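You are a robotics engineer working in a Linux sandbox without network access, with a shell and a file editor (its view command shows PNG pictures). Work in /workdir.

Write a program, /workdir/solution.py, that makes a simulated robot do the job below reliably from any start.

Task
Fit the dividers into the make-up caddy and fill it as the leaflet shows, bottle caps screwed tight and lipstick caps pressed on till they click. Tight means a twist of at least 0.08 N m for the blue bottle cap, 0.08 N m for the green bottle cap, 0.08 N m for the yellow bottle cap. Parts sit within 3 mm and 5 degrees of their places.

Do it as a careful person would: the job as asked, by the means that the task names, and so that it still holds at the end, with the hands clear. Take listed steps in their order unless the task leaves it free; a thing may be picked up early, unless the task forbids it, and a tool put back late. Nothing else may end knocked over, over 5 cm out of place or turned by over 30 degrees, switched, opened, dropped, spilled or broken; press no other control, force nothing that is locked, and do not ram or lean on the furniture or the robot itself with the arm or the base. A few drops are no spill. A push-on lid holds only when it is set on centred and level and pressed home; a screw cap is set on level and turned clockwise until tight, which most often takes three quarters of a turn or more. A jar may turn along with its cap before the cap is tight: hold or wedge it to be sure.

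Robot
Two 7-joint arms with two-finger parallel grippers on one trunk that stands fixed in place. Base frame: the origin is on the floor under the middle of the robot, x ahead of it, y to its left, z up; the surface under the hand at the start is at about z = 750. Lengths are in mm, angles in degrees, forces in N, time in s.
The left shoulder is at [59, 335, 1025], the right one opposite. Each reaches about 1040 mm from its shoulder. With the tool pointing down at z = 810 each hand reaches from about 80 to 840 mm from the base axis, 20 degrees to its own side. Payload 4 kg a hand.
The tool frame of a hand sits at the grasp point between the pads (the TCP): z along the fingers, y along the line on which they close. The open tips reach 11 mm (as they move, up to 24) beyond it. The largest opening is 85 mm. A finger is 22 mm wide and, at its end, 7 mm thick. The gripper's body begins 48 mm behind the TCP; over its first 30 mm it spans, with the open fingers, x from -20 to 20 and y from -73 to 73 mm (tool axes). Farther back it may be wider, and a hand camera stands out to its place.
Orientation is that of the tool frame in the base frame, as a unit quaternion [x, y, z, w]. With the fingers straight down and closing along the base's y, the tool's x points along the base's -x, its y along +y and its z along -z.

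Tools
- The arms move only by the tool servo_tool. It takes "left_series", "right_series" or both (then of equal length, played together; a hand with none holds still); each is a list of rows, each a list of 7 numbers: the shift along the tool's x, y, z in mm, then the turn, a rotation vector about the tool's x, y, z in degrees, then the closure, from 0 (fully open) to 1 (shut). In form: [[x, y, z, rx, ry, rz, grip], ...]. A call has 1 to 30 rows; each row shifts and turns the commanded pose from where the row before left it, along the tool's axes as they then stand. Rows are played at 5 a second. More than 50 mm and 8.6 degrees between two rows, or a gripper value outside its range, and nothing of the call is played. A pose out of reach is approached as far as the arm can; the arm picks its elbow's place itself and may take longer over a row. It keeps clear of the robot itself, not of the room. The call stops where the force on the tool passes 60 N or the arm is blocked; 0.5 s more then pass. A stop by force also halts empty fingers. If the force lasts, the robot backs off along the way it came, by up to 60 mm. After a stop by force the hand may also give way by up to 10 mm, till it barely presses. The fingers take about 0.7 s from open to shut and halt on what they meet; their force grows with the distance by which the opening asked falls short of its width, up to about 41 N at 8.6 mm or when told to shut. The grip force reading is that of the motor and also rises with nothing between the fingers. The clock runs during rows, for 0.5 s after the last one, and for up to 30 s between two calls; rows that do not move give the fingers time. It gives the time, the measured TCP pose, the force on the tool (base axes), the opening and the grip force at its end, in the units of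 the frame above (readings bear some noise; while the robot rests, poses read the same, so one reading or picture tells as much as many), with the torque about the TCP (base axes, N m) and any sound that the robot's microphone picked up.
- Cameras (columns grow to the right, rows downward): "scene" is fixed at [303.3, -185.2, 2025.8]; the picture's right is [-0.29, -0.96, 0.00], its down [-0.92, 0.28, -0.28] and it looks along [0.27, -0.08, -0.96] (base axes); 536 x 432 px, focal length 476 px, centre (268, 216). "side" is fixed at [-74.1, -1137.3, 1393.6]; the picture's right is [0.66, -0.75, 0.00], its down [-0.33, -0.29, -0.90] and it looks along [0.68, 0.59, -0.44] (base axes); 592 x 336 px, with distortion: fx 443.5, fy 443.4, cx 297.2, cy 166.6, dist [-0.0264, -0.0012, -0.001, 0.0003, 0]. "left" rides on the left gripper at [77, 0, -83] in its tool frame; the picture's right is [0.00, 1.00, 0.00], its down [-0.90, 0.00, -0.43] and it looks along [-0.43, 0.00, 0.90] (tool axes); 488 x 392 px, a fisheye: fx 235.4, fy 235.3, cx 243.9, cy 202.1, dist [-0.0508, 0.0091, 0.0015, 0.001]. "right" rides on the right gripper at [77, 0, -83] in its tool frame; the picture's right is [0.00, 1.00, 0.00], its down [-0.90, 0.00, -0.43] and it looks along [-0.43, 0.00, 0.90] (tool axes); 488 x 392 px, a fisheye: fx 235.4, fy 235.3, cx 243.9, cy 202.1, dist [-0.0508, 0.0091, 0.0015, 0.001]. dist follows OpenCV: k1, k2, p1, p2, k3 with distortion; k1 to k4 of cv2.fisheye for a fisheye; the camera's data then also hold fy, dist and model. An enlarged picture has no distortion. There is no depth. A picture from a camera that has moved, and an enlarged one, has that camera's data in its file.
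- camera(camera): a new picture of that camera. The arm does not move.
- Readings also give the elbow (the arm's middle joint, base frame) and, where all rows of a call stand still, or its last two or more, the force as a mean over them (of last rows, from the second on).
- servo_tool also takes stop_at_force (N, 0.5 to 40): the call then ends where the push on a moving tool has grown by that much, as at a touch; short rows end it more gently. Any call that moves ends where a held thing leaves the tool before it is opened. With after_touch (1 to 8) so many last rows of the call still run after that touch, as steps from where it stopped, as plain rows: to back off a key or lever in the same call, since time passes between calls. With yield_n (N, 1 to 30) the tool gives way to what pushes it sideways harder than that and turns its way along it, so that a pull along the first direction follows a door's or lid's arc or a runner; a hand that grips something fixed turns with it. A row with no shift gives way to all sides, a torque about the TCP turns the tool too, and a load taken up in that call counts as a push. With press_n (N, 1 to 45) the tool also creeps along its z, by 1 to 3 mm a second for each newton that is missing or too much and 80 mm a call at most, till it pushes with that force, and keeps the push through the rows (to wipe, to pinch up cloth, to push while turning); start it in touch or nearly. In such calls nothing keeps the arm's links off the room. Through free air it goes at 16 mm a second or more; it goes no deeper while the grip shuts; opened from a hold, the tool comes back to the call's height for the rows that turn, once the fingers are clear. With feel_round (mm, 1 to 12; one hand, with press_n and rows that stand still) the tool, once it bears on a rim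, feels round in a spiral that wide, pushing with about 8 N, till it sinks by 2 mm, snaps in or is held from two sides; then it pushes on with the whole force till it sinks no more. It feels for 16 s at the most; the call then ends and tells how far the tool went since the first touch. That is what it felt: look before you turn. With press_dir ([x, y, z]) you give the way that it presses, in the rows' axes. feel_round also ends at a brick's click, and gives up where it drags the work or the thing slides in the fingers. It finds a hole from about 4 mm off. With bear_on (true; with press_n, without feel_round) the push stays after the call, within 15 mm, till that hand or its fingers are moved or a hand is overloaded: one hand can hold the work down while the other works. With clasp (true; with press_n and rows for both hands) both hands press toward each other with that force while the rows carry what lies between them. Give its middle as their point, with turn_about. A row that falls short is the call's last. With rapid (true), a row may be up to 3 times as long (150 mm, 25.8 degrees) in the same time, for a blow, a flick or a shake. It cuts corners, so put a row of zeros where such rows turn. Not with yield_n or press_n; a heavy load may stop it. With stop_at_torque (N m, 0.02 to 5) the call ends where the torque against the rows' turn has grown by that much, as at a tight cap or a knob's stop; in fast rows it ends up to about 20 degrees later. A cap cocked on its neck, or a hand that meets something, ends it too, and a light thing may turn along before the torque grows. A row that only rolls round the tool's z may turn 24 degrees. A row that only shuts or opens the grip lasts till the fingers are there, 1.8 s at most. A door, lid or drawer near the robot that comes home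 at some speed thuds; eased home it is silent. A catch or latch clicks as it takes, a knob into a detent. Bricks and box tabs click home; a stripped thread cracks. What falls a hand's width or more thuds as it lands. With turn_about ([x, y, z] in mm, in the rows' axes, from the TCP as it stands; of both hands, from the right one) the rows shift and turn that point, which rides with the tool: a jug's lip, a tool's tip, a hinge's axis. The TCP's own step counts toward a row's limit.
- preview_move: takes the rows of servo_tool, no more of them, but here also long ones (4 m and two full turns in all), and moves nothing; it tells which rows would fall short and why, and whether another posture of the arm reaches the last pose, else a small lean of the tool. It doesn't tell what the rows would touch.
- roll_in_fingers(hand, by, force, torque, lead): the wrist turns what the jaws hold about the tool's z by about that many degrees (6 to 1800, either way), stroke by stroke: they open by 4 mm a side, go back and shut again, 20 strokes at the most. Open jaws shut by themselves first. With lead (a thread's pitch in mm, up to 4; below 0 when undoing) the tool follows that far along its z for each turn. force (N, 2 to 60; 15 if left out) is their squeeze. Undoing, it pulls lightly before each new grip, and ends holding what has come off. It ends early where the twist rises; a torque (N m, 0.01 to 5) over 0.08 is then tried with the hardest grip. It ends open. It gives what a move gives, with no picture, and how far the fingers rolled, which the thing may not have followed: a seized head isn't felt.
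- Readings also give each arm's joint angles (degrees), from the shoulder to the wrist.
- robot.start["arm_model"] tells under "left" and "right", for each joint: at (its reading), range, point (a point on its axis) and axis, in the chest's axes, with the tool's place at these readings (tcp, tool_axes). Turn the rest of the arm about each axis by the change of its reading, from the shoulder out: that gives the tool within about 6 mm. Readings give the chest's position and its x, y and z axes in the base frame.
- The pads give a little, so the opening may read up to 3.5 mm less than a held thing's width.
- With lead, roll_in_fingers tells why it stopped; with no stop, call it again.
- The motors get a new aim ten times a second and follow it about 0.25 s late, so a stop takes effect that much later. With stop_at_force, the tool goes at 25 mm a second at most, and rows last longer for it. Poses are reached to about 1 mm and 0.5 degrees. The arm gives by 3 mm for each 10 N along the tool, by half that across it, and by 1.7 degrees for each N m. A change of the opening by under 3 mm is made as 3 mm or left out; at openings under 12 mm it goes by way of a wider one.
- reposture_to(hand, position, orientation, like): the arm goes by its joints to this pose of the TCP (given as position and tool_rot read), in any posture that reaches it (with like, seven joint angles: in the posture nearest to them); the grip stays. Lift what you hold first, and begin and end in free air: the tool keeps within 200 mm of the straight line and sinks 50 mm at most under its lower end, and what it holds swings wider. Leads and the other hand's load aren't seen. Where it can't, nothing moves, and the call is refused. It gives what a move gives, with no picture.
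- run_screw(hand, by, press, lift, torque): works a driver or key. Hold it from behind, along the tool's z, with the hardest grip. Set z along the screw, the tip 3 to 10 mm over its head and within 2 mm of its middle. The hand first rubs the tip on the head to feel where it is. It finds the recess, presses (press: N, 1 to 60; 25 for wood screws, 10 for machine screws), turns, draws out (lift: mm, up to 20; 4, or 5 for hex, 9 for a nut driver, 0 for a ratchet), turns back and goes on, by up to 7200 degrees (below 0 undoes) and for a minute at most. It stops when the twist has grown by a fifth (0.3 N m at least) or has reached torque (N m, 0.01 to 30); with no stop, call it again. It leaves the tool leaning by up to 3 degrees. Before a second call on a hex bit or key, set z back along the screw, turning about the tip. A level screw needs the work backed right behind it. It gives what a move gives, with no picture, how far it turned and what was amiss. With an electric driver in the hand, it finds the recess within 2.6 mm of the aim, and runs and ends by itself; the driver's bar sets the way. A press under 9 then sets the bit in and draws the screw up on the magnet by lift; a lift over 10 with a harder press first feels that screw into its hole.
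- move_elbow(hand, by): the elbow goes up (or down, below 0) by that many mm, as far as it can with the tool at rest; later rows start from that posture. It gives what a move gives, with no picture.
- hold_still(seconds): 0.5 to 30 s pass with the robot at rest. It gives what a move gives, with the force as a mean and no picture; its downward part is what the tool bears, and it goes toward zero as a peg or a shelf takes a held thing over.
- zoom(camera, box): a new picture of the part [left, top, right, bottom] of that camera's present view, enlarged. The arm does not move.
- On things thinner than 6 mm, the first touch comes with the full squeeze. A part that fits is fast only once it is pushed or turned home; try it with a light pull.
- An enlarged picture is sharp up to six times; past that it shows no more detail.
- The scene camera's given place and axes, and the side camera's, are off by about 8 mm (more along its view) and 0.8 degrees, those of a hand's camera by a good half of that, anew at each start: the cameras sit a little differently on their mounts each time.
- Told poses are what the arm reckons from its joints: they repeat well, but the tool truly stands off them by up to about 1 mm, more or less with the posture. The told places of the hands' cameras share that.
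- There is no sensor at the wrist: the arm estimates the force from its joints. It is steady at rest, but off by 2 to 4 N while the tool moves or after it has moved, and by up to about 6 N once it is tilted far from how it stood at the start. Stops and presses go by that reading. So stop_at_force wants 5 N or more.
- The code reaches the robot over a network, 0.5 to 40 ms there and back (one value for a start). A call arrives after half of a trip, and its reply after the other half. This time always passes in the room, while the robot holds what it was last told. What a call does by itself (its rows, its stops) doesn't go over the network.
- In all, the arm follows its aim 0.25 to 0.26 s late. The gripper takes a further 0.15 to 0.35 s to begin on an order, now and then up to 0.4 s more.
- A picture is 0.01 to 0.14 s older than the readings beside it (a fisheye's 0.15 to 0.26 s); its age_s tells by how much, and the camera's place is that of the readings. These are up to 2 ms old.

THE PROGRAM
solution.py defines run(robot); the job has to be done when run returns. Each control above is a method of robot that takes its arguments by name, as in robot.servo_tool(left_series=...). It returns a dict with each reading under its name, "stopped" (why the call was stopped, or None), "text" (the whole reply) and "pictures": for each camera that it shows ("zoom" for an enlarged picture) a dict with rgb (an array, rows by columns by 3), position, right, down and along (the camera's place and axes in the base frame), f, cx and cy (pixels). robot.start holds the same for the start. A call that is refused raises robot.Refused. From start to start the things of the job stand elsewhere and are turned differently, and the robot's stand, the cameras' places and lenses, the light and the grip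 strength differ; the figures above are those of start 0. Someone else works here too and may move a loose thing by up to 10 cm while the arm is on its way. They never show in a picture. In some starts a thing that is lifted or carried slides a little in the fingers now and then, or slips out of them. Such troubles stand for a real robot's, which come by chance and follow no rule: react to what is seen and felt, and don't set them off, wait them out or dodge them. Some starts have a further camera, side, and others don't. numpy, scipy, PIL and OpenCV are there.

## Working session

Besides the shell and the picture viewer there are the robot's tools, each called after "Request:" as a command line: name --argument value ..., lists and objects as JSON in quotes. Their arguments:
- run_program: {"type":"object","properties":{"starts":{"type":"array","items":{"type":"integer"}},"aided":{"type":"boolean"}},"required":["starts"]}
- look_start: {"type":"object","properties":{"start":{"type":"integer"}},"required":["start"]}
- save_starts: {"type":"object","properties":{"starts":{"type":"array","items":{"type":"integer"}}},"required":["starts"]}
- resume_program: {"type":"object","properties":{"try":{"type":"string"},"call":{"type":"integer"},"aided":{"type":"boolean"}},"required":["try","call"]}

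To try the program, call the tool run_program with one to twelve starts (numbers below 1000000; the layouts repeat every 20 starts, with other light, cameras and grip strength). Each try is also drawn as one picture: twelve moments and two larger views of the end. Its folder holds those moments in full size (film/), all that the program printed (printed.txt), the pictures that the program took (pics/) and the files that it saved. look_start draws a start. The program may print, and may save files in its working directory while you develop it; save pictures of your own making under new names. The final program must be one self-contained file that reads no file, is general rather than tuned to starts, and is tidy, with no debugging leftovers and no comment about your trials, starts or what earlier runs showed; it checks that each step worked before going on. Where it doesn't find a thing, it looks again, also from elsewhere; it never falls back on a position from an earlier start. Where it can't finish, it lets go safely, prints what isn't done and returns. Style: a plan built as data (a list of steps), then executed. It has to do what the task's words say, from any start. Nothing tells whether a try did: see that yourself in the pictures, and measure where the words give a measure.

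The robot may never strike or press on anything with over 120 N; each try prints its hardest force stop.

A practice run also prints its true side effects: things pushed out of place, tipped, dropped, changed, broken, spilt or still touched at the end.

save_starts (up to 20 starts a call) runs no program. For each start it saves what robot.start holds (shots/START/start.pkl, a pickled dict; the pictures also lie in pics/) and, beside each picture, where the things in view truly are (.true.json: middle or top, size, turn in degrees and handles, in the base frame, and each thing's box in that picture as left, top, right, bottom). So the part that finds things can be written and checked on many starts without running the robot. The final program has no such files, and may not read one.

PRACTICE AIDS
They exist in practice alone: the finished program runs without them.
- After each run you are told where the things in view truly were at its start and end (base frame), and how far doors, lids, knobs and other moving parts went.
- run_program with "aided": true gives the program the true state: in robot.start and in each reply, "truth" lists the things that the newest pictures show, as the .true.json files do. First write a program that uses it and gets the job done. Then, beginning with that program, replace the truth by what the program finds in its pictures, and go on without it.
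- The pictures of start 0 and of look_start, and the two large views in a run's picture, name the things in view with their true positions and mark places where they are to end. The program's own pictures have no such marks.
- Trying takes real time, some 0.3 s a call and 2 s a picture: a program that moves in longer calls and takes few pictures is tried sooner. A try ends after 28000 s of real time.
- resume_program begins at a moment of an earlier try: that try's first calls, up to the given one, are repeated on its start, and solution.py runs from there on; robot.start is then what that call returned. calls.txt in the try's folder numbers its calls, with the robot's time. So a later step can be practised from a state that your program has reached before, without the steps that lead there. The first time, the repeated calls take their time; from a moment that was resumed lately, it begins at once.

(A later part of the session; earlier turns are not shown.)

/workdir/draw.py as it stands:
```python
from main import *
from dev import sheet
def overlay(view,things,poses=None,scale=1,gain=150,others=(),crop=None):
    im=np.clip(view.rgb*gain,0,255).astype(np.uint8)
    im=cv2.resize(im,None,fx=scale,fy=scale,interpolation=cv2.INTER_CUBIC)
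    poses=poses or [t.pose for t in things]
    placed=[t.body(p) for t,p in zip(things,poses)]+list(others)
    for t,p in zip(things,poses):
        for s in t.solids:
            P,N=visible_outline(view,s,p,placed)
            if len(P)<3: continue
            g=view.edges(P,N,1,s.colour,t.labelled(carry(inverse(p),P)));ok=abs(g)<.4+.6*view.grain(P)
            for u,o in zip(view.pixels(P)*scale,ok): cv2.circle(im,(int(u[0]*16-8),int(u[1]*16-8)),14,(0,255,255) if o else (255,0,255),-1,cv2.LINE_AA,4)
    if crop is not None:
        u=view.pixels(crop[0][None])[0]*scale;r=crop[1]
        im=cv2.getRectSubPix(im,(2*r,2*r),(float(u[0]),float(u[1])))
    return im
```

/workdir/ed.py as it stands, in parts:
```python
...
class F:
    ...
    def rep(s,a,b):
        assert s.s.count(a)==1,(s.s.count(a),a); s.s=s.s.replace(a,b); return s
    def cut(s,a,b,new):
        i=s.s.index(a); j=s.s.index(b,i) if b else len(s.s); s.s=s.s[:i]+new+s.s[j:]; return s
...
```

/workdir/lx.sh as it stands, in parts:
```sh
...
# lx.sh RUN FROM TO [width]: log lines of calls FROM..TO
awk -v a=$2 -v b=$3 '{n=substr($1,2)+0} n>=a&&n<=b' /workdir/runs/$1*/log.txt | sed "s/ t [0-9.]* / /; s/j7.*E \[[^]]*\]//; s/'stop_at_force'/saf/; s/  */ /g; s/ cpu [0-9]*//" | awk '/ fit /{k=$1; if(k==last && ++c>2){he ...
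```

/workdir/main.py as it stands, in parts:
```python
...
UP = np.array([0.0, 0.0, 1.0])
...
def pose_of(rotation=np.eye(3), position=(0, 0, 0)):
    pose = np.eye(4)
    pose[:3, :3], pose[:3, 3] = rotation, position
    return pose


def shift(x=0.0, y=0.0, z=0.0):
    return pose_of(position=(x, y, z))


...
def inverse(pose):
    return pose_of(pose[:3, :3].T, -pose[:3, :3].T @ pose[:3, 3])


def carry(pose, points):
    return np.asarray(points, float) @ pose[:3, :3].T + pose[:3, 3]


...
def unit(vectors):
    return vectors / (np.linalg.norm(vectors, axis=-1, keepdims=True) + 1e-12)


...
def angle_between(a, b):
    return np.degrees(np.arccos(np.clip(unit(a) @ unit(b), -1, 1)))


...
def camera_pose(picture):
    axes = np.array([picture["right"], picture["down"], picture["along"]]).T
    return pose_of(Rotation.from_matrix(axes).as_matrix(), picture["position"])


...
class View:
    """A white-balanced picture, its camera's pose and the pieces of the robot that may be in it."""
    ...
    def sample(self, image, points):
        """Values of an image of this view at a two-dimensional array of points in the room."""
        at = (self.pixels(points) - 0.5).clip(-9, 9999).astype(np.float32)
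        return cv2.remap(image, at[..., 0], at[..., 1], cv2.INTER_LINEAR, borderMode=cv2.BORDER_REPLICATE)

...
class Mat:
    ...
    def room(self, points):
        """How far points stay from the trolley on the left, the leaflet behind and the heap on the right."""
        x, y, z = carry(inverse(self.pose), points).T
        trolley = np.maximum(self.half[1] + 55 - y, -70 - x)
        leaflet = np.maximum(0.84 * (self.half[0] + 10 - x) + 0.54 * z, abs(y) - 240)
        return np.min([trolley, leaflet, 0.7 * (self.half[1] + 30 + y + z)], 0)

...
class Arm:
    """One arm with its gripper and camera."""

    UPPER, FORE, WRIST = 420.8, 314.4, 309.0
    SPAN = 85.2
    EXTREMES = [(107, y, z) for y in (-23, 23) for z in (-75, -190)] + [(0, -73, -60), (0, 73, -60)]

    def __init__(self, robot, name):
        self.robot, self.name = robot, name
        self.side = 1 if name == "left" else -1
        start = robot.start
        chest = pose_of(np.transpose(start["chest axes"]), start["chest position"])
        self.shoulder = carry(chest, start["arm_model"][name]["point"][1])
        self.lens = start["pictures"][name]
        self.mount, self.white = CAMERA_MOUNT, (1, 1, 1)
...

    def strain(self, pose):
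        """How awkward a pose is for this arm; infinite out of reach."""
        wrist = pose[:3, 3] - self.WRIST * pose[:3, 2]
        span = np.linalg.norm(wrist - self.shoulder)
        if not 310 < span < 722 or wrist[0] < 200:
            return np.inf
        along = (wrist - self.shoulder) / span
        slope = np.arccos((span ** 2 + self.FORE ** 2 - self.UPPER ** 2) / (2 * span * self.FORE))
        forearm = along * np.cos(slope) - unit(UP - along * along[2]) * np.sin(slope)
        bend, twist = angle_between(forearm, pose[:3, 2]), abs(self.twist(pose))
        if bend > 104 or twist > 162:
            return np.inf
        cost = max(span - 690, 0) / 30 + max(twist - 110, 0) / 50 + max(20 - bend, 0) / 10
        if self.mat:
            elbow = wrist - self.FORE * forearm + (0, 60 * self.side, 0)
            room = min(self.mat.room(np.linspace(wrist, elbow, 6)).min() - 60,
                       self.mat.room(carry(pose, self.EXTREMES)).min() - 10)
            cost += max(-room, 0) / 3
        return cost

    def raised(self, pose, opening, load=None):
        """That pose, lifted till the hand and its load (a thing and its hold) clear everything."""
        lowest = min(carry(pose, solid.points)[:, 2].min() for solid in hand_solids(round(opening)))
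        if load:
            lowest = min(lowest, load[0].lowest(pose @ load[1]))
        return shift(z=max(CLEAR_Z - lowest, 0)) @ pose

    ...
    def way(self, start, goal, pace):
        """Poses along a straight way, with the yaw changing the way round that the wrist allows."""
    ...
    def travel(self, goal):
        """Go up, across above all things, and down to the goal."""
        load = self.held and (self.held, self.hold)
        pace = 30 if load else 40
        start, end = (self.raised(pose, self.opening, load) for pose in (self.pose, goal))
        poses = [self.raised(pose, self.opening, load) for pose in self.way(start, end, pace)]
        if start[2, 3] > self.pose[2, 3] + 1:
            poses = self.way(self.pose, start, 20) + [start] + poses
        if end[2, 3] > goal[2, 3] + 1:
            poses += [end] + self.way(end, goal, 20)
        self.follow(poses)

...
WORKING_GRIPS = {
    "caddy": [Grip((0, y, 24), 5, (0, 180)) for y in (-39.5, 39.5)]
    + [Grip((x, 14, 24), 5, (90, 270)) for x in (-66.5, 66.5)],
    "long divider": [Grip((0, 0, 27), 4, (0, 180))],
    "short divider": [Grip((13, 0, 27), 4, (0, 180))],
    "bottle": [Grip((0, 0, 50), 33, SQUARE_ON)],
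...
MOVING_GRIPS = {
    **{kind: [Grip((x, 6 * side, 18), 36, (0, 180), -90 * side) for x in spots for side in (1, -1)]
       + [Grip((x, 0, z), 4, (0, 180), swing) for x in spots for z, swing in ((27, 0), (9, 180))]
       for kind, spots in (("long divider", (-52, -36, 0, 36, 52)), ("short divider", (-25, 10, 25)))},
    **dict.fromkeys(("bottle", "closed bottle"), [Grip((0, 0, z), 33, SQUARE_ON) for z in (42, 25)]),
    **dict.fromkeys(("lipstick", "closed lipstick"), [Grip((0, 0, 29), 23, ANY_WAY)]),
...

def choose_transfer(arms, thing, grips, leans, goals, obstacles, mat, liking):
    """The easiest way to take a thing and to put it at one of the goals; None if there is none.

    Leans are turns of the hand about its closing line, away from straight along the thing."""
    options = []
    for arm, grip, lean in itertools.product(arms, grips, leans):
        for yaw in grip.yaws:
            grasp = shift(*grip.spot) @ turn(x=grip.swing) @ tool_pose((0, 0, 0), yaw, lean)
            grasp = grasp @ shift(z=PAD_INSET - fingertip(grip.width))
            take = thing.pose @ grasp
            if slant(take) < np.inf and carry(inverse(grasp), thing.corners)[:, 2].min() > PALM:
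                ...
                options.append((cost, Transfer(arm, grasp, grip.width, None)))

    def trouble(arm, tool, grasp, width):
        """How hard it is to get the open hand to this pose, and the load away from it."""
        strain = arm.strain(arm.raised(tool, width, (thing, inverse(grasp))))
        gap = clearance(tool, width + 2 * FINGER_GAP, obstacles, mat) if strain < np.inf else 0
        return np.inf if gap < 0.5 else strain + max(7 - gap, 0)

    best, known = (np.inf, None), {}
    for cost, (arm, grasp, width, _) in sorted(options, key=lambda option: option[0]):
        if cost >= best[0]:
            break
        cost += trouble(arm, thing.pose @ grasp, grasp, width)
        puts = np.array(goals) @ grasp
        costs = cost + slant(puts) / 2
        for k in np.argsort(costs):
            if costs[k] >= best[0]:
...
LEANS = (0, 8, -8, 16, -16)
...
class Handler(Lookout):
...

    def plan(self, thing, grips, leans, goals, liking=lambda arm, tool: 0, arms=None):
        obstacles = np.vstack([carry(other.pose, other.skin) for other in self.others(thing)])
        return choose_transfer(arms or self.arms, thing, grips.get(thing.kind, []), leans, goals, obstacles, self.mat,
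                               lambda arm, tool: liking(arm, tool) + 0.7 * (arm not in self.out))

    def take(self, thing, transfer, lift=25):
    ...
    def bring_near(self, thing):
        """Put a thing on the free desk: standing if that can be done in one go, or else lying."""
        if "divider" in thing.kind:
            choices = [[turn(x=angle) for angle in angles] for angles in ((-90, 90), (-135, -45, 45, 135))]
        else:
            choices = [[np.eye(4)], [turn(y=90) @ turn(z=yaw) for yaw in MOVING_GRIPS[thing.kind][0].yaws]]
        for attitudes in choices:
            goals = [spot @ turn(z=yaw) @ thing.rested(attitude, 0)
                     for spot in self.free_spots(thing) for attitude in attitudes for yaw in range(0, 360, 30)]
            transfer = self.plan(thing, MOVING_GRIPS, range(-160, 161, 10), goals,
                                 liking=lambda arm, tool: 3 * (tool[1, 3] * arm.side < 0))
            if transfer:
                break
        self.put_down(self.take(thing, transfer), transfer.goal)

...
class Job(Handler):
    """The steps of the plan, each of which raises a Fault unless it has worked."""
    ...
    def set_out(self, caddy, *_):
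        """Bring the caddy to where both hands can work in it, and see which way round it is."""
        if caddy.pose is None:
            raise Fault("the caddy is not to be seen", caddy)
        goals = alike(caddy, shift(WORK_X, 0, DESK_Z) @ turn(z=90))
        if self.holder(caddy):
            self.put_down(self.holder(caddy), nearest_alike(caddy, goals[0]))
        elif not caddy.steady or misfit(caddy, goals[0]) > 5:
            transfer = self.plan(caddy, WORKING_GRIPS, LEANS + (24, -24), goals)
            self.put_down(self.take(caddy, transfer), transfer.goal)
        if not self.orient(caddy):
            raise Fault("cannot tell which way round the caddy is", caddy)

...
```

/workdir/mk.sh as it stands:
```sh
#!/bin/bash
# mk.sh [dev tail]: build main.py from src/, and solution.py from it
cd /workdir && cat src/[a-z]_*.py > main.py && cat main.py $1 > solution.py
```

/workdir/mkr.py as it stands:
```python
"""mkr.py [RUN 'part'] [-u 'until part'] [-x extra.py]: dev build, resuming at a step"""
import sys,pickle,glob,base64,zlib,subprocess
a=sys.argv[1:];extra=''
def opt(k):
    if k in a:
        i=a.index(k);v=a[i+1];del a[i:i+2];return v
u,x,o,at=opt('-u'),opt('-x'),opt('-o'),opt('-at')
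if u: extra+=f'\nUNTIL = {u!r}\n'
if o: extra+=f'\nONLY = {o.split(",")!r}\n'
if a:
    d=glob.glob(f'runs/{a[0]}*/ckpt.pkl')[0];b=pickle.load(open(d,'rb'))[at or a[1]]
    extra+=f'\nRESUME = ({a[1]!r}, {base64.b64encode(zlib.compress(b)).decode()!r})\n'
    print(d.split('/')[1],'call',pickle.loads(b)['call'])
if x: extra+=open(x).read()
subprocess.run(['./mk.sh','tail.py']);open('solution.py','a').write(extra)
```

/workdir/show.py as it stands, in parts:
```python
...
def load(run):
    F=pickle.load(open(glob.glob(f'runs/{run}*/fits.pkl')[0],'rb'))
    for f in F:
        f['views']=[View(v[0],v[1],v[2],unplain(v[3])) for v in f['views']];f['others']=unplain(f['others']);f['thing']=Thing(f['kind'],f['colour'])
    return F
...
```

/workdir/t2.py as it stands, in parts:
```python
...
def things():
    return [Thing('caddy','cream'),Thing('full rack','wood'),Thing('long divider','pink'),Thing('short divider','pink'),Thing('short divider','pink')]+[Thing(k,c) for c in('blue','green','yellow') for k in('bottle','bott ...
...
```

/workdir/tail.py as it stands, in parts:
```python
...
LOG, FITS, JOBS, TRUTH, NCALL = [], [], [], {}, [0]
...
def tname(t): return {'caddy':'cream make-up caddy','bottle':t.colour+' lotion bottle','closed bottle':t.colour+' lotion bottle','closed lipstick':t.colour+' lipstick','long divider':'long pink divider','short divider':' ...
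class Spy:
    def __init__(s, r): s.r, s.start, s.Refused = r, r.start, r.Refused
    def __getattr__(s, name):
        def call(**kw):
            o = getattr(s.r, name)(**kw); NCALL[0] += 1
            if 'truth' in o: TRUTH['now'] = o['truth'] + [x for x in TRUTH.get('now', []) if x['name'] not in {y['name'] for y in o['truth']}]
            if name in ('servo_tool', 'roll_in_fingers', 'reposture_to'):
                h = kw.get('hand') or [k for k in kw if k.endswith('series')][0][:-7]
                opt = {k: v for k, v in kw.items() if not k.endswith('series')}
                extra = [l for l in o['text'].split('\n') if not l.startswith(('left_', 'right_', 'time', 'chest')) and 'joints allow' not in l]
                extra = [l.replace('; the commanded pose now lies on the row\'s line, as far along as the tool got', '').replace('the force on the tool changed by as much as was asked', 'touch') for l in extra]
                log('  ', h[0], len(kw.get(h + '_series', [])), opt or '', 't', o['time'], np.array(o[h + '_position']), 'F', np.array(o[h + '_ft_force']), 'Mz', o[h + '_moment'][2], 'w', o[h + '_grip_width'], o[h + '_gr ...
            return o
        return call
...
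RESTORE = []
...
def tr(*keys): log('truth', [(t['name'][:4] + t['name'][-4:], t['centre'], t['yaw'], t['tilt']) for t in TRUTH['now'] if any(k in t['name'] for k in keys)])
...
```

View /workdir/runs/029_start11/film.png

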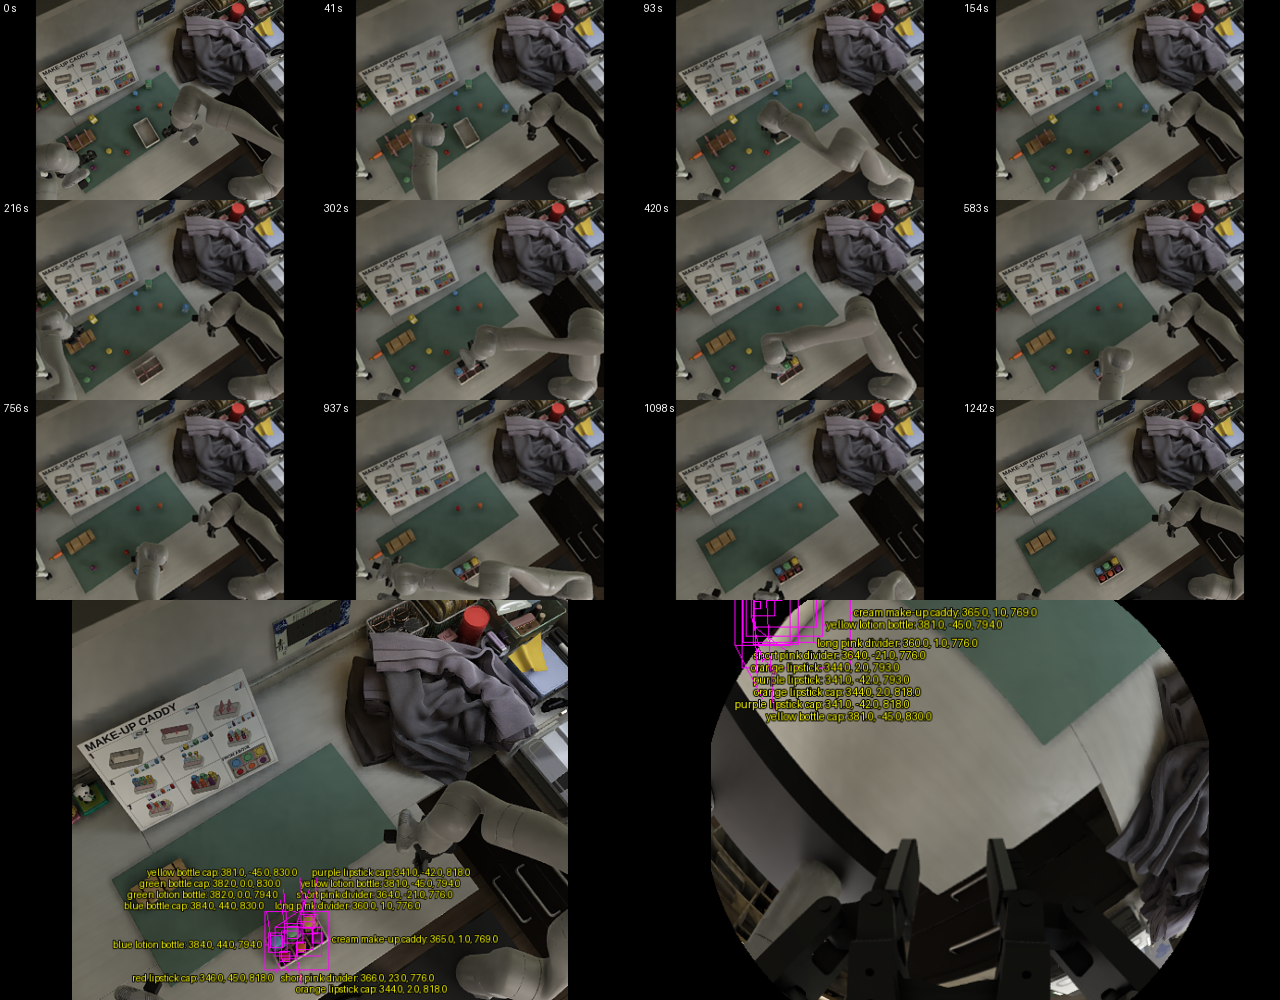

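```bash
cd /workdir && grep -E '^\[6(2[7-9]|3[0-9]|4[0-9])\]' runs/029_start11/log.txt | grep -v ' fit ' | sed 's/ t [0-9.]* / /; s/F \[.*w / /; s/  */ /g' | cut -c1-170; cat tro.py; python3 - <<'EOF'
import pickle,numpy as np
np.set_printoptions(precision=2,suppress=True)
for r in ('11','15'):
    c=pickle.load(open(f'/workdir/runs/029_start{r}/ckpt.pkl','rb'));d=pickle.loads(c['end']);print(d['mat']['pose'][:2],d['mat']['half'])
EOF
ls shots/11/pics shots/15/pics runs/029_start11/film
```

```text
[627] STEP orange lipstick
[627] examine orange lipstick cpu 46
[628] l 9 [369.9 340.3 930.4] 28.9 0.0 j7 46.0 E [ 129. 365. 1439.] 
[629] r 18 [548.8 294.2 874.4] 37.7 0.1 j7 -22.2 E [ 270. -50. 1259.] 
[632] r 3 [596.8 315.6 873. ] 37.7 0.0 j7 -17.7 E [ 300. -35. 1205.] 
[635] r 19 [ 367.5 -339.8 932.6] 37.7 0.1 j7 49.1 E [ 125. -349. 1440.] 
[636] r 2 [ 371.1 -339.3 929.5] 37.7 0.0 j7 49.6 E [ 129. -350. 1439.] 
[637] l 12 [680.7 300.2 874.8] 28.9 0.0 j7 -30.6 E [ 339. 303. 1338.] 
[639] plan orange lipstick cpu 47
[639] plan -> None
[639] plan orange lipstick cpu 47
[639] plan -> None
[639] bring_near orange lipstick cpu 47
[639] plan orange lipstick cpu 47
[639] plan -> ('left', 'lean', 20, 'twist', 90, -64)
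[639] take orange lipstick cpu 48
[640] l 1 [680.9 300.4 875. ] 34.8 0.1 j7 -30.5 E [ 339. 303. 1338.] 
[641] l 19 [677. 361.8 809.2] 34.8 0.1 j7 -69.5 E [ 408. 408. 1248.] the left forearm leant on something, up to 6 N
[644] l 2 [676.8 363.1 808.6] 34.8 0.3 j7 -69.3 E [ 408. 409. 1248.] 
[645] l 7 {'stop_at_force': 10} [676.4 363.6 776.6] 34.8 0.8 j7 -68.1 E [ 418. 411. 1231.] 
[646] l 1 [676.4 364. 777.3] 22.4 35.6 j7 -68.1 E [ 418. 411. 1231.] 
[647] l 5 [676.3 364.1 802.5] 22.4 36.2 j7 -69.0 E [ 410. 408. 1244.] 
[647] put_down cpu 48
[648] l 30 [407.9 210.3 889. ] 22.4 36.3 j7 88.8 E [ 226. 673. 1203.] 
[649] l 11 [364.7 186. 803.9] 22.4 36.7 j7 112.3 E [ 222. 718. 1051.] 
import sys,glob,json,pickle
from draw import *
def loadv(f):
    d=json.load(open(f[:-4]+'.json'));d['rgb']=cv2.imread(f)[...,::-1].copy()
    return View(d,camera_pose(d),(200,200,200))
ims=[]
for run in sys.argv[2:]:
    d=glob.glob(f'runs/{run}*')[0]
    ck=pickle.load(open(d+'/ckpt.pkl','rb'));m=pickle.loads(ck['caddy'])['mat']
    print(d,m['pose'][:3,3],heading(m['pose'][:,0]),m['half'])
    fs=[f for f in sorted(glob.glob(d+'/pics/0[0-4]*left.png'))]
    for f in (fs[1],fs[4]):
        v=loadv(f)
        X,Y=np.mgrid[350:-350:-2,800:200:-2]
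        P=carry(m['pose'],np.dstack([X,Y,np.full(X.shape,float(sys.argv[1])-756)]))
        im=(v.sample(v.rgb,P)*230).clip(0,255).astype(np.uint8)[...,::-1].copy()
        for y in range(300,800,100): cv2.line(im,((800-y)//2,0),((800-y)//2,350),(0,0,255),1);cv2.putText(im,str(y),((800-y)//2,12),0,.35,(0,255,255))
        for x in range(-300,301,100): cv2.line(im,(0,(350-x)//2),(300,(350-x)//2),(0,0,255),1);cv2.putText(im,str(x),(0,(350-x)//2),0,.35,(0,255,255))
        ims.append(im)
cv2.imwrite('v/m.png',np.vstack([np.hstack(ims[0::2]),np.hstack(ims[1::2])]))
[[  1.    -0.04   0.   607.85]
 [  0.04   1.     0.   -25.13]] [160.85 349.72]
[[  1.     0.01   0.   630.77]
 [ -0.01   1.     0.   -87.26]] [160.11 348.69]
runs/029_start11/film:
00_0s.png
01_41s.png
02_93s.png
03_154s.png
04_216s.png
05_302s.png
06_420s.png
07_583s.png
08_756s.png
09_937s.png
10_1098s.png
11_1242s.png

shots/11/pics:
000_left.json
000_left.png
000_left.true.json
000_right.json
000_right.png
000_right.true.json
000_scene.json
000_scene.png
000_scene.true.json
000_side.json
000_side.png
000_side.true.json

shots/15/pics:
000_left.json
000_left.png
000_left.true.json
000_right.json
000_right.png
000_right.true.json
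000_scene.json
000_scene.png
000_scene.true.json
000_side.json
000_side.png
000_side.true.json
```

```bash
cd /workdir && ls runs/029_start11/pics | grep left | head -8 | tr '\n' ' '; python3 - <<'EOF'
import cv2,glob,numpy as np
a=cv2.imread('shots/11/pics/000_side.png');a=cv2.resize(a,None,fx=2,fy=2,interpolation=cv2.INTER_CUBIC)
fs=sorted(glob.glob('runs/029_start11/pics/0[0-4]*left.png'))
b=[cv2.imread(f) for f in [fs[0],fs[1],fs[4]]]
b=np.hstack(b);b=cv2.resize(b,(a.shape[1],int(b.shape[0]*a.shape[1]/b.shape[1])))
cv2.imwrite('v/m.png',np.clip(np.vstack([a,b])*1.4,0,255).astype(np.uint8))
EOF
```

```text
000_left.json 000_left.png 022_left.json 022_left.png 026_left.json 026_left.png 030_left.json 030_left.png 
```

View /workdir/v/m.png

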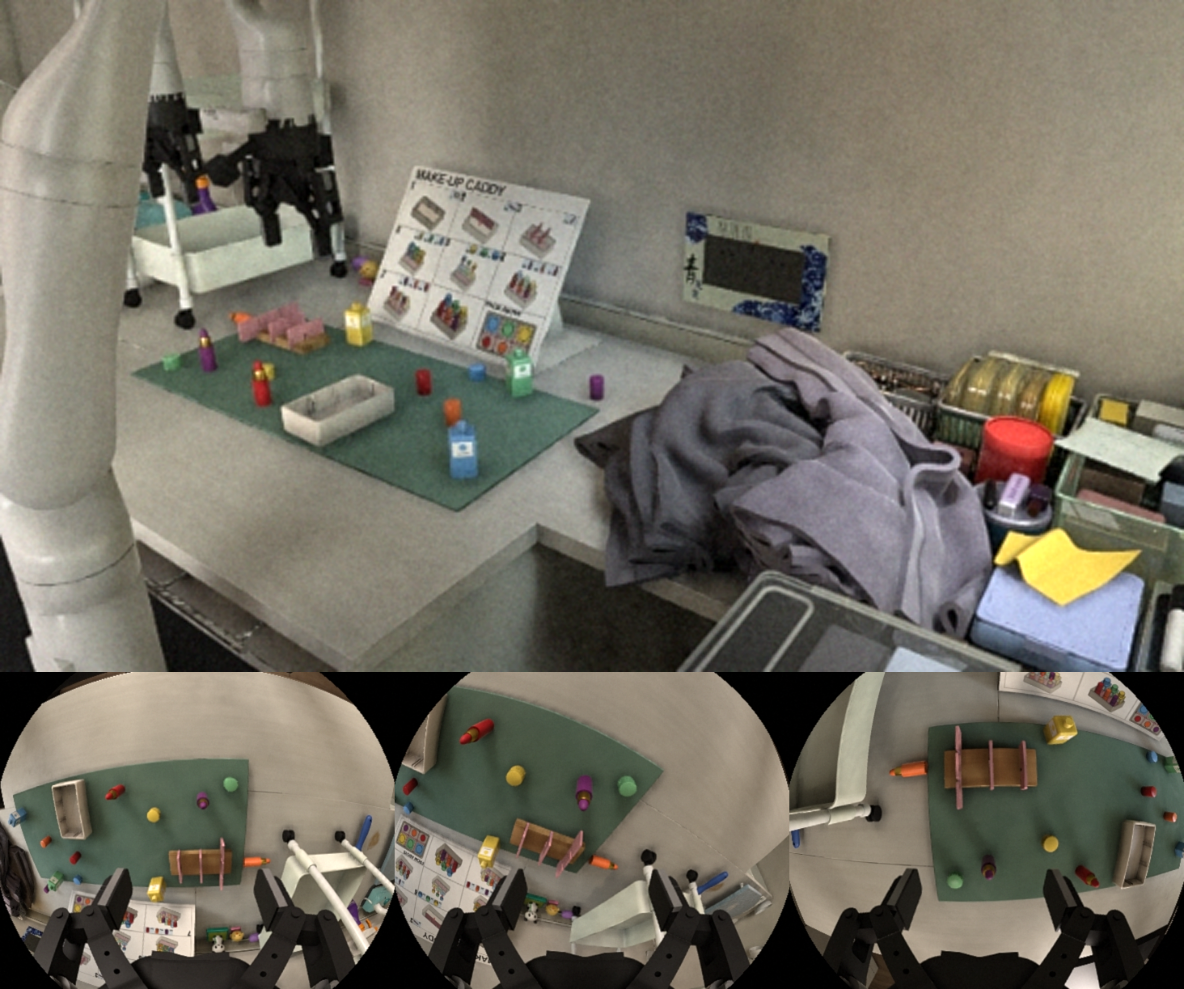

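```bash
cd /workdir && cat > tro.py <<'EOF'
import sys,glob,json,pickle
from draw import *
def loadv(f):
    d=json.load(open(f[:-4]+'.json'));d['rgb']=cv2.imread(f)[...,::-1].copy()
    return View(d,camera_pose(d),(200,200,200))
ims=[]
for run in sys.argv[2:]:
    d=glob.glob(f'runs/{run}*')[0]
    ck=pickle.load(open(d+'/ckpt.pkl','rb'));m=pickle.loads(ck['caddy'])['mat']
    fs=[f for f in sorted(glob.glob(d+'/pics/0[0-4]*left.png'))]
    for f in (fs[0],fs[4]):
        v=loadv(f);print(run,carry(inverse(m['pose']),v.eye).round())
        X,Y=np.mgrid[350:-150:-1.25,700:300:-1.25]
        P=carry(m['pose'],np.dstack([X,Y,np.full(X.shape,float(sys.argv[1])-756)]))
        im=(v.sample(v.rgb,P)*230).clip(0,255).astype(np.uint8)[...,::-1].copy()
        for y in range(350,700,50): cv2.line(im,(int((700-y)/1.25),0),(int((700-y)/1.25),400),(0,0,255),1);cv2.putText(im,str(y),(int((700-y)/1.25),12),0,.35,(0,255,255))
        for x in range(-100,301,50): cv2.line(im,(0,int((350-x)/1.25)),(320,int((350-x)/1.25)),(0,0,255),1);cv2.putText(im,str(x),(0,int((350-x)/1.25)),0,.35,(0,255,255))
        ims.append(im)
cv2.imwrite('v/m.png',np.vstack([np.hstack(ims[0::2]),np.hstack(ims[1::2])]))
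EOF
python3 tro.py 760 029_start11 029_start15 029_start7 029_start10
```

```text
029_start11 [-174.  242.  379.]
029_start11 [ 21. 258. 303.]
029_start15 [-213.  306.  387.]
029_start15 [ 19. 259. 302.]
029_start7 [-322.  116.  408.]
029_start7 [ 22. 260. 304.]
029_start10 [-150.   86.  360.]
029_start10 [ 22. 259. 304.]
```

View /workdir/v/m.png

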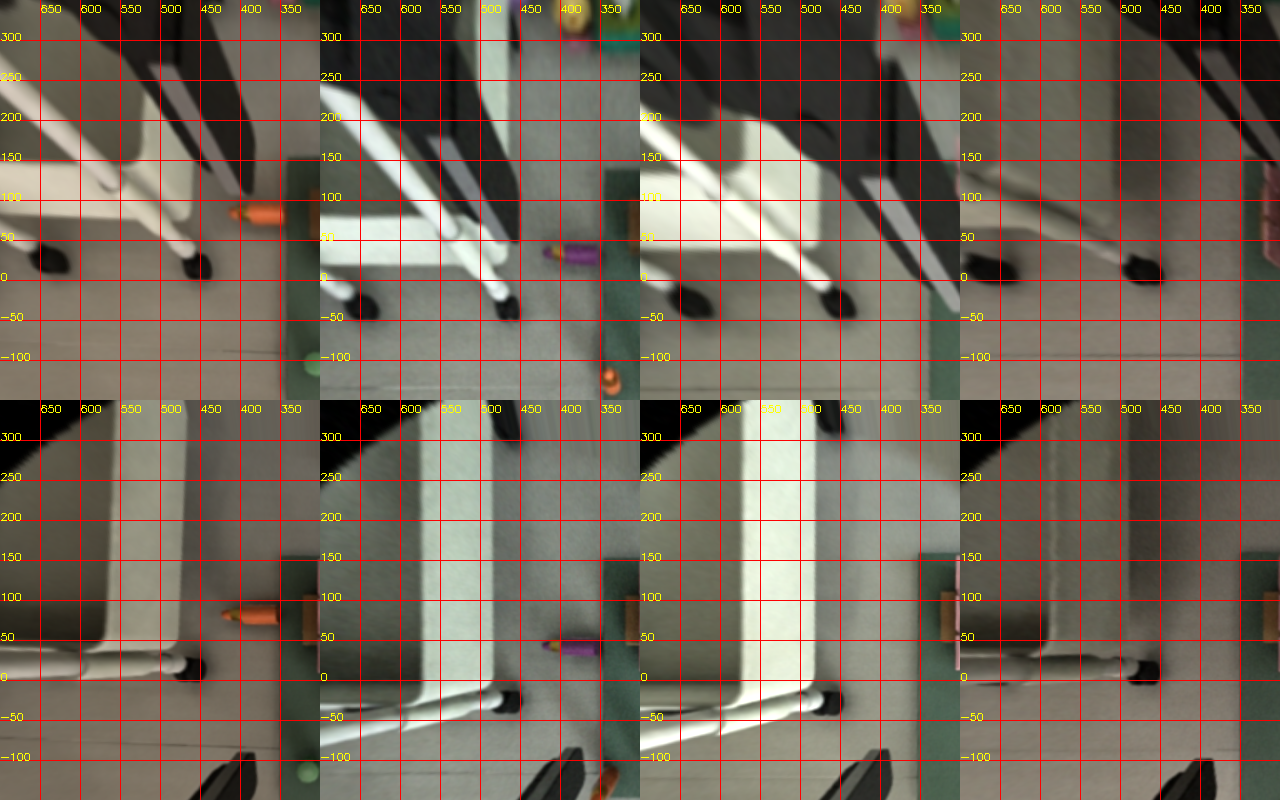

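```bash
cd /workdir && cat > t8.py <<'EOF'
import sys,glob,json,pickle
from draw import *
def loadv(f):
    d=json.load(open(f[:-4]+'.json'));d['rgb']=cv2.imread(f)[...,::-1].copy()
    v=View(d,camera_pose(d),(200,200,200));P=np.array([[[x,y,750] for x in range(330,420,10)] for y in range(-60,60,10)],float)
    return View(d,camera_pose(d),np.median(v.sample(v.rgb,P).reshape(-1,3),0)*200)
ims=[]
for run in sys.argv[1:]:
    d=glob.glob(f'runs/{run}*')[0]
    ck=pickle.load(open(d+'/ckpt.pkl','rb'));m=pickle.loads(ck['caddy'])['mat']
    fs=[f for f in sorted(glob.glob(d+'/pics/0[0-4]*.png')) if 'left' in f or 'right' in f]
    vs=[]
    for f in fs[2:10]:
        dd=json.load(open(f[:-4]+'.json'));dd['rgb']=cv2.imread(f)[...,::-1].copy();vs.append(View(dd,camera_pose(dd),(200,200,200)))
    X,Y=np.mgrid[400:-50:-2.5,550:-550:-2.5]
    P=carry(m['pose'],np.dstack([X,Y,np.full(X.shape,-6.)]))
    im=np.hstack([(v.sample(v.rgb,P)*230).clip(0,255).astype(np.uint8)[:,s,::-1] for v,s in ((vs[5],slice(0,110)),(vs[4],slice(110,220)),(vs[6],slice(220,330)),(vs[7],slice(330,440)))]).copy()
    for y in range(-500,501,100): cv2.line(im,(int((550-y)/2.5),0),(int((550-y)/2.5),400),(0,0,255),1);cv2.putText(im,str(y),(int((550-y)/2.5),12),0,.3,(0,255,255))
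    for x in range(0,401,100): cv2.line(im,(0,int((400-x)/2.5)),(440,int((400-x)/2.5)),(0,0,255),1);cv2.putText(im,str(x),(0,int((400-x)/2.5)),0,.3,(0,255,255))
    cv2.putText(im,run[4:],(180,175),0,.5,(255,255,0));ims.append(im)
cv2.imwrite('v/m.png',np.vstack([np.hstack(ims[k:k+3]) for k in range(0,len(ims),3)]))
EOF
python3 t8.py 024_start1 028_start2 028_start3 028_start4 027_start5 026_start6 029_start7 029_start10 029_start11 029_start15 029_start15 029_start15
```

```text
(no output)
```

View /workdir/v/m.png

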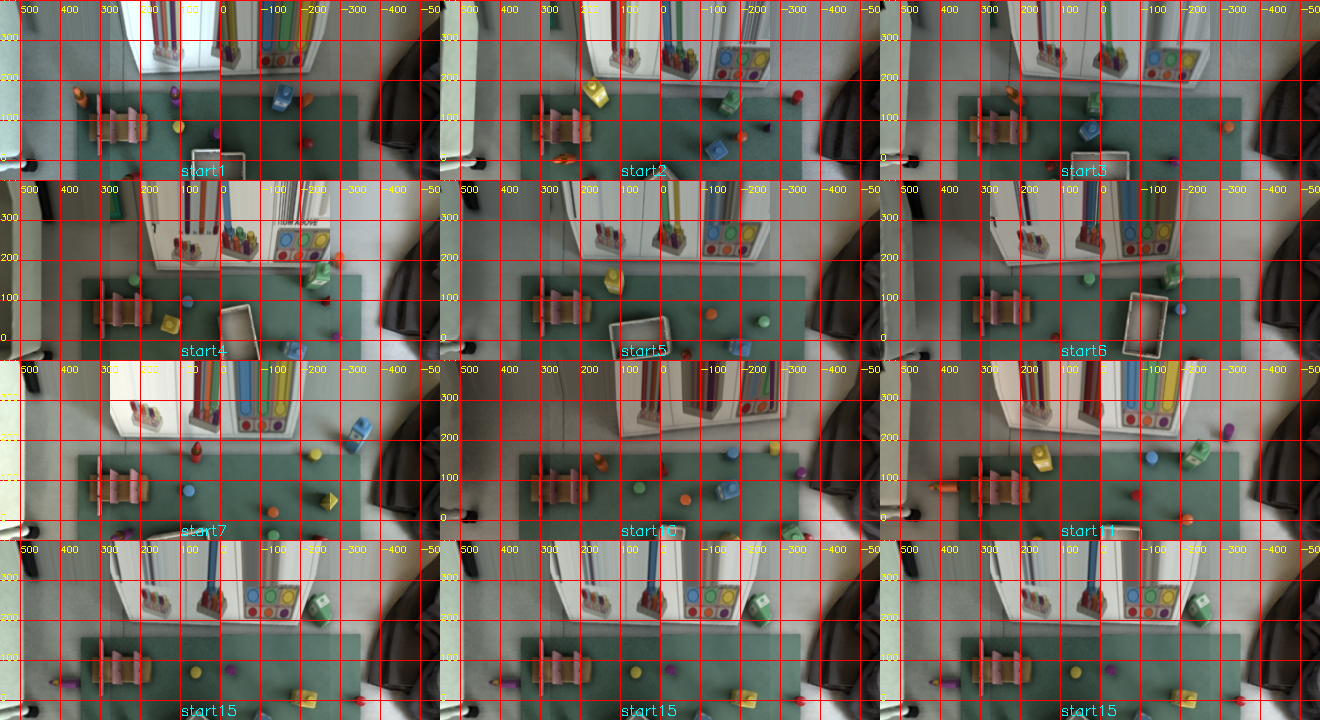

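```bash
cd /workdir && cat > e1.py <<'EOF'
from ed import F
with F('src/c_search.py') as f:
    f.rep("trolley = np.maximum(self.half[1] + 55 - y, -70 - x)","trolley = np.maximum(self.half[1] + 62 - y, -60 - x)")
with F('src/d_arm.py') as f:
    f.cut("    def strain(self, pose):","    def raised(self",'''    def posture(self, pose):
        """Where the wrist is in that pose, and the elbow if it is held high."""
        wrist = pose[:3, 3] - self.WRIST * pose[:3, 2]
        span, along = np.linalg.norm(wrist - self.shoulder), unit(wrist - self.shoulder)
        slope = np.arccos(np.clip((span ** 2 + self.FORE ** 2 - self.UPPER ** 2) / (2 * span * self.FORE), -1, 1))
        return wrist, wrist - self.FORE * (along * np.cos(slope) - unit(UP - along * along[2]) * np.sin(slope))

    def room(self, pose):
        """How far the hand and the forearm stay from the furnishings, even with the elbow swung out."""
        if self.mat is None:
            return np.inf
        wrist, elbow = self.posture(pose)
        links = np.vstack([np.linspace(wrist, elbow + (0, 60 * self.side, 0), 6), carry(pose, (0, 0, -80))])
        return min(self.mat.room(links).min() - 50, self.mat.room(carry(pose, self.EXTREMES)).min())

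    def strain(self, pose):
        """How awkward a pose is for this arm; infinite out of reach."""
        wrist, elbow = self.posture(pose)
        span, twist = np.linalg.norm(wrist - self.shoulder), abs(self.twist(pose))
        bend = angle_between(wrist - elbow, pose[:3, 2])
        if not 310 < span < 722 or wrist[0] < 200 or bend > 104 or twist > 162:
            return np.inf
        return (max(span - 690, 0) / 30 + max(twist - 110, 0) / 50 + max(20 - bend, 0) / 10
                + (max(self.BERTH - self.room(pose), 0) / 2.5) ** 2)

    def swerved(self, pose, room):
        """That pose, drawn towards the middle of the desk till it has that much room."""
        for _ in range(30):
            if self.room(pose) >= room:
                break
            pose = shift(*5 * unit((450, 0, 950) - pose[:3, 3])) @ pose
        return pose

''')
    f.rep("    SPAN = 85.2\n","    SPAN = 85.2\n    BERTH = 12.0  # to be given to the furnishings\n")
    f.rep('''        poses = [self.raised(pose, self.opening, load) for pose in self.way(start, end, pace)]
''','''        room = min(self.room(start), self.room(end), self.BERTH) - 3
        across = [self.raised(self.swerved(pose, room), self.opening, load) for pose in self.way(start, end, pace)]
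        poses = [pose for a, b in zip([start] + across, across) for pose in self.way(a, b, 48)]
''')
with F('src/e_grasp.py') as f:
    f.rep("def choose_transfer(arms, thing, grips, leans, goals, obstacles, mat, liking):","def choose_transfer(arms, thing, grips, leans, goals, obstacles, mat, liking, limit):")
    f.rep('''None if there is none.
''','''None if all cost over the limit.
''')
    f.rep("best, known = (np.inf, None), {}","best, known = (limit, None), {}")
with F('src/f_job.py') as f:
    f.rep("liking=lambda arm, tool: 0, arms=None):","liking=lambda arm, tool: 0, arms=None, limit=45):")
    f.rep("0.7 * (arm not in self.out))\n","0.7 * (arm not in self.out), limit)\n")
    f.rep('''        for attitudes in choices:
''','''        for limit, attitudes in itertools.product((45, 100, 400), choices):
''')
    f.rep('''            transfer = self.plan(thing, MOVING_GRIPS, range(-160, 161, 10), goals,
''','''            transfer = self.plan(thing, MOVING_GRIPS, range(-160, 161, 10), goals, limit=limit,
''')
    f.rep("transfer = self.plan(caddy, WORKING_GRIPS, LEANS + (24, -24), goals)","transfer = self.plan(caddy, WORKING_GRIPS, LEANS + (24, -24), goals, limit=400)")
with F('tail.py') as f:
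    f.rep('''np.round(o[h + '_elbow']), ''','''np.round(o[h + '_elbow']), trolley(o, h), ''')
    f.rep('''class Spy:''','''def trolley(o, h):
    if not JOBS or not JOBS[0].mat: return ''
    p = pose_of(Rotation.from_quat(o[h + '_tool_rot']).as_matrix(), o[h + '_position'])
    pts = np.vstack([np.linspace(carry(p, (0, 0, -309)), o[h + '_elbow'], 12), carry(p, [(0, 0, -80)])])
    d = lambda q: np.hypot((420 - (l := carry(inverse(JOBS[0].mat.pose), q))[:, 1]).clip(0), (-45 - l[:, 0]).clip(0)).min()
    g = min(d(pts) - 46, d(carry(p, Arm.EXTREMES)))
    return f'TROLLEY {g:.0f}' if g < 25 else ''
class Spy:''')
EOF
python3 e1.py && ./mk.sh && cat > t9.py <<'EOF'
"""offline: plan for a thing from a checkpoint"""
import sys,pickle,glob,time
src=open('main.py').read()+open('tail.py').read();exec(src)
def job_at(run,key):
    d=pickle.loads(pickle.load(open(glob.glob(f'runs/{run}*/ckpt.pkl')[0],'rb'))[key])
    class R: start={**pickle.load(open('shots/0/start.pkl','rb')),**d['start']}
    RESTORE[:]=[d];return Job(R())
class Stop(Exception): pass
def show(job,t,tr):
    if not tr: return print(t,'none')
    a=tr.arm;take=t.pose@tr.grasp;put=tr.goal@tr.grasp
    print(t,carry(inverse(job.mat.pose),t.centre),a.name,'take z',take[:3,2].round(2)*100,'cam',take[:3,0].round(2)*100,'room',round(a.room(take)),'put lean',round(angle_between(put[:3,2],-UP)),'goal tilt',round(angle_between(tr.goal[:3,2],UP)))
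    raise Stop
if __name__=='__main__':
  for run,key in [('029_start11','orange lipstick'),('029_start15','purple lipstick'),('029_start15','green bottle+'),('029_start7','blue bottle'),('028_start4','orange lipstick cap'),('029_start11','purple lipstick cap'),('029_start10','yellow bottle cap')]:
    job=job_at(run,key);t=job.things[key.rstrip('+')];t0=time.time()
    job.take=lambda t,tr,*a: show(job,t,tr)
    try: job.bring_near(t)
    except Stop: print('   ',round(time.time()-t0,1),'s')
EOF
python3 t9.py
```

```text
orange lipstick [ 84.2 388.    3.5] left take z [ -5.  46. -89.] cam [ -0. -89. -46.] room 25 put lean 30 goal tilt 90
    1.3 s
purple lipstick [ 42.  391.7   4.9] left take z [ -1.  35. -94.] cam [ -3. -94. -35.] room 9 put lean 20 goal tilt 90
    1.4 s
green bottle [ 214.5 -242.1   10.1] right take z [ 61.  45. -66.] cam [57. 33. 75.] room 9 put lean 50 goal tilt 90
    0.2 s
blue bottle [ 184.3 -335.2   34.3] right take z [ 40. -29. -87.] cam [ 70. -52.  49.] room 27 put lean 40 goal tilt 0
    0.2 s
orange lipstick cap [ 188.4 -291.1   11.5] right take z [ 31. -14. -94.] cam [ 86. -38.  34.] room 15 put lean 20 goal tilt 0
    0.5 s
purple lipstick cap [ 198.3 -322.1   11.5] right take z [ 30.  16. -94.] cam [83. 43. 34.] room 32 put lean 20 goal tilt 0
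    0.5 s
yellow bottle cap [ 165.5 -288.7    7.4] right take z [ 17.  -8. -98.] cam [ 97. -14.  18.] room 22 put lean 40 goal tilt 0
    0.7 s
```

```bash
cd /workdir && python3 mkr.py && python3 -c "import ast;ast.parse(open('solution.py').read())"
```

```text
(no output)
```

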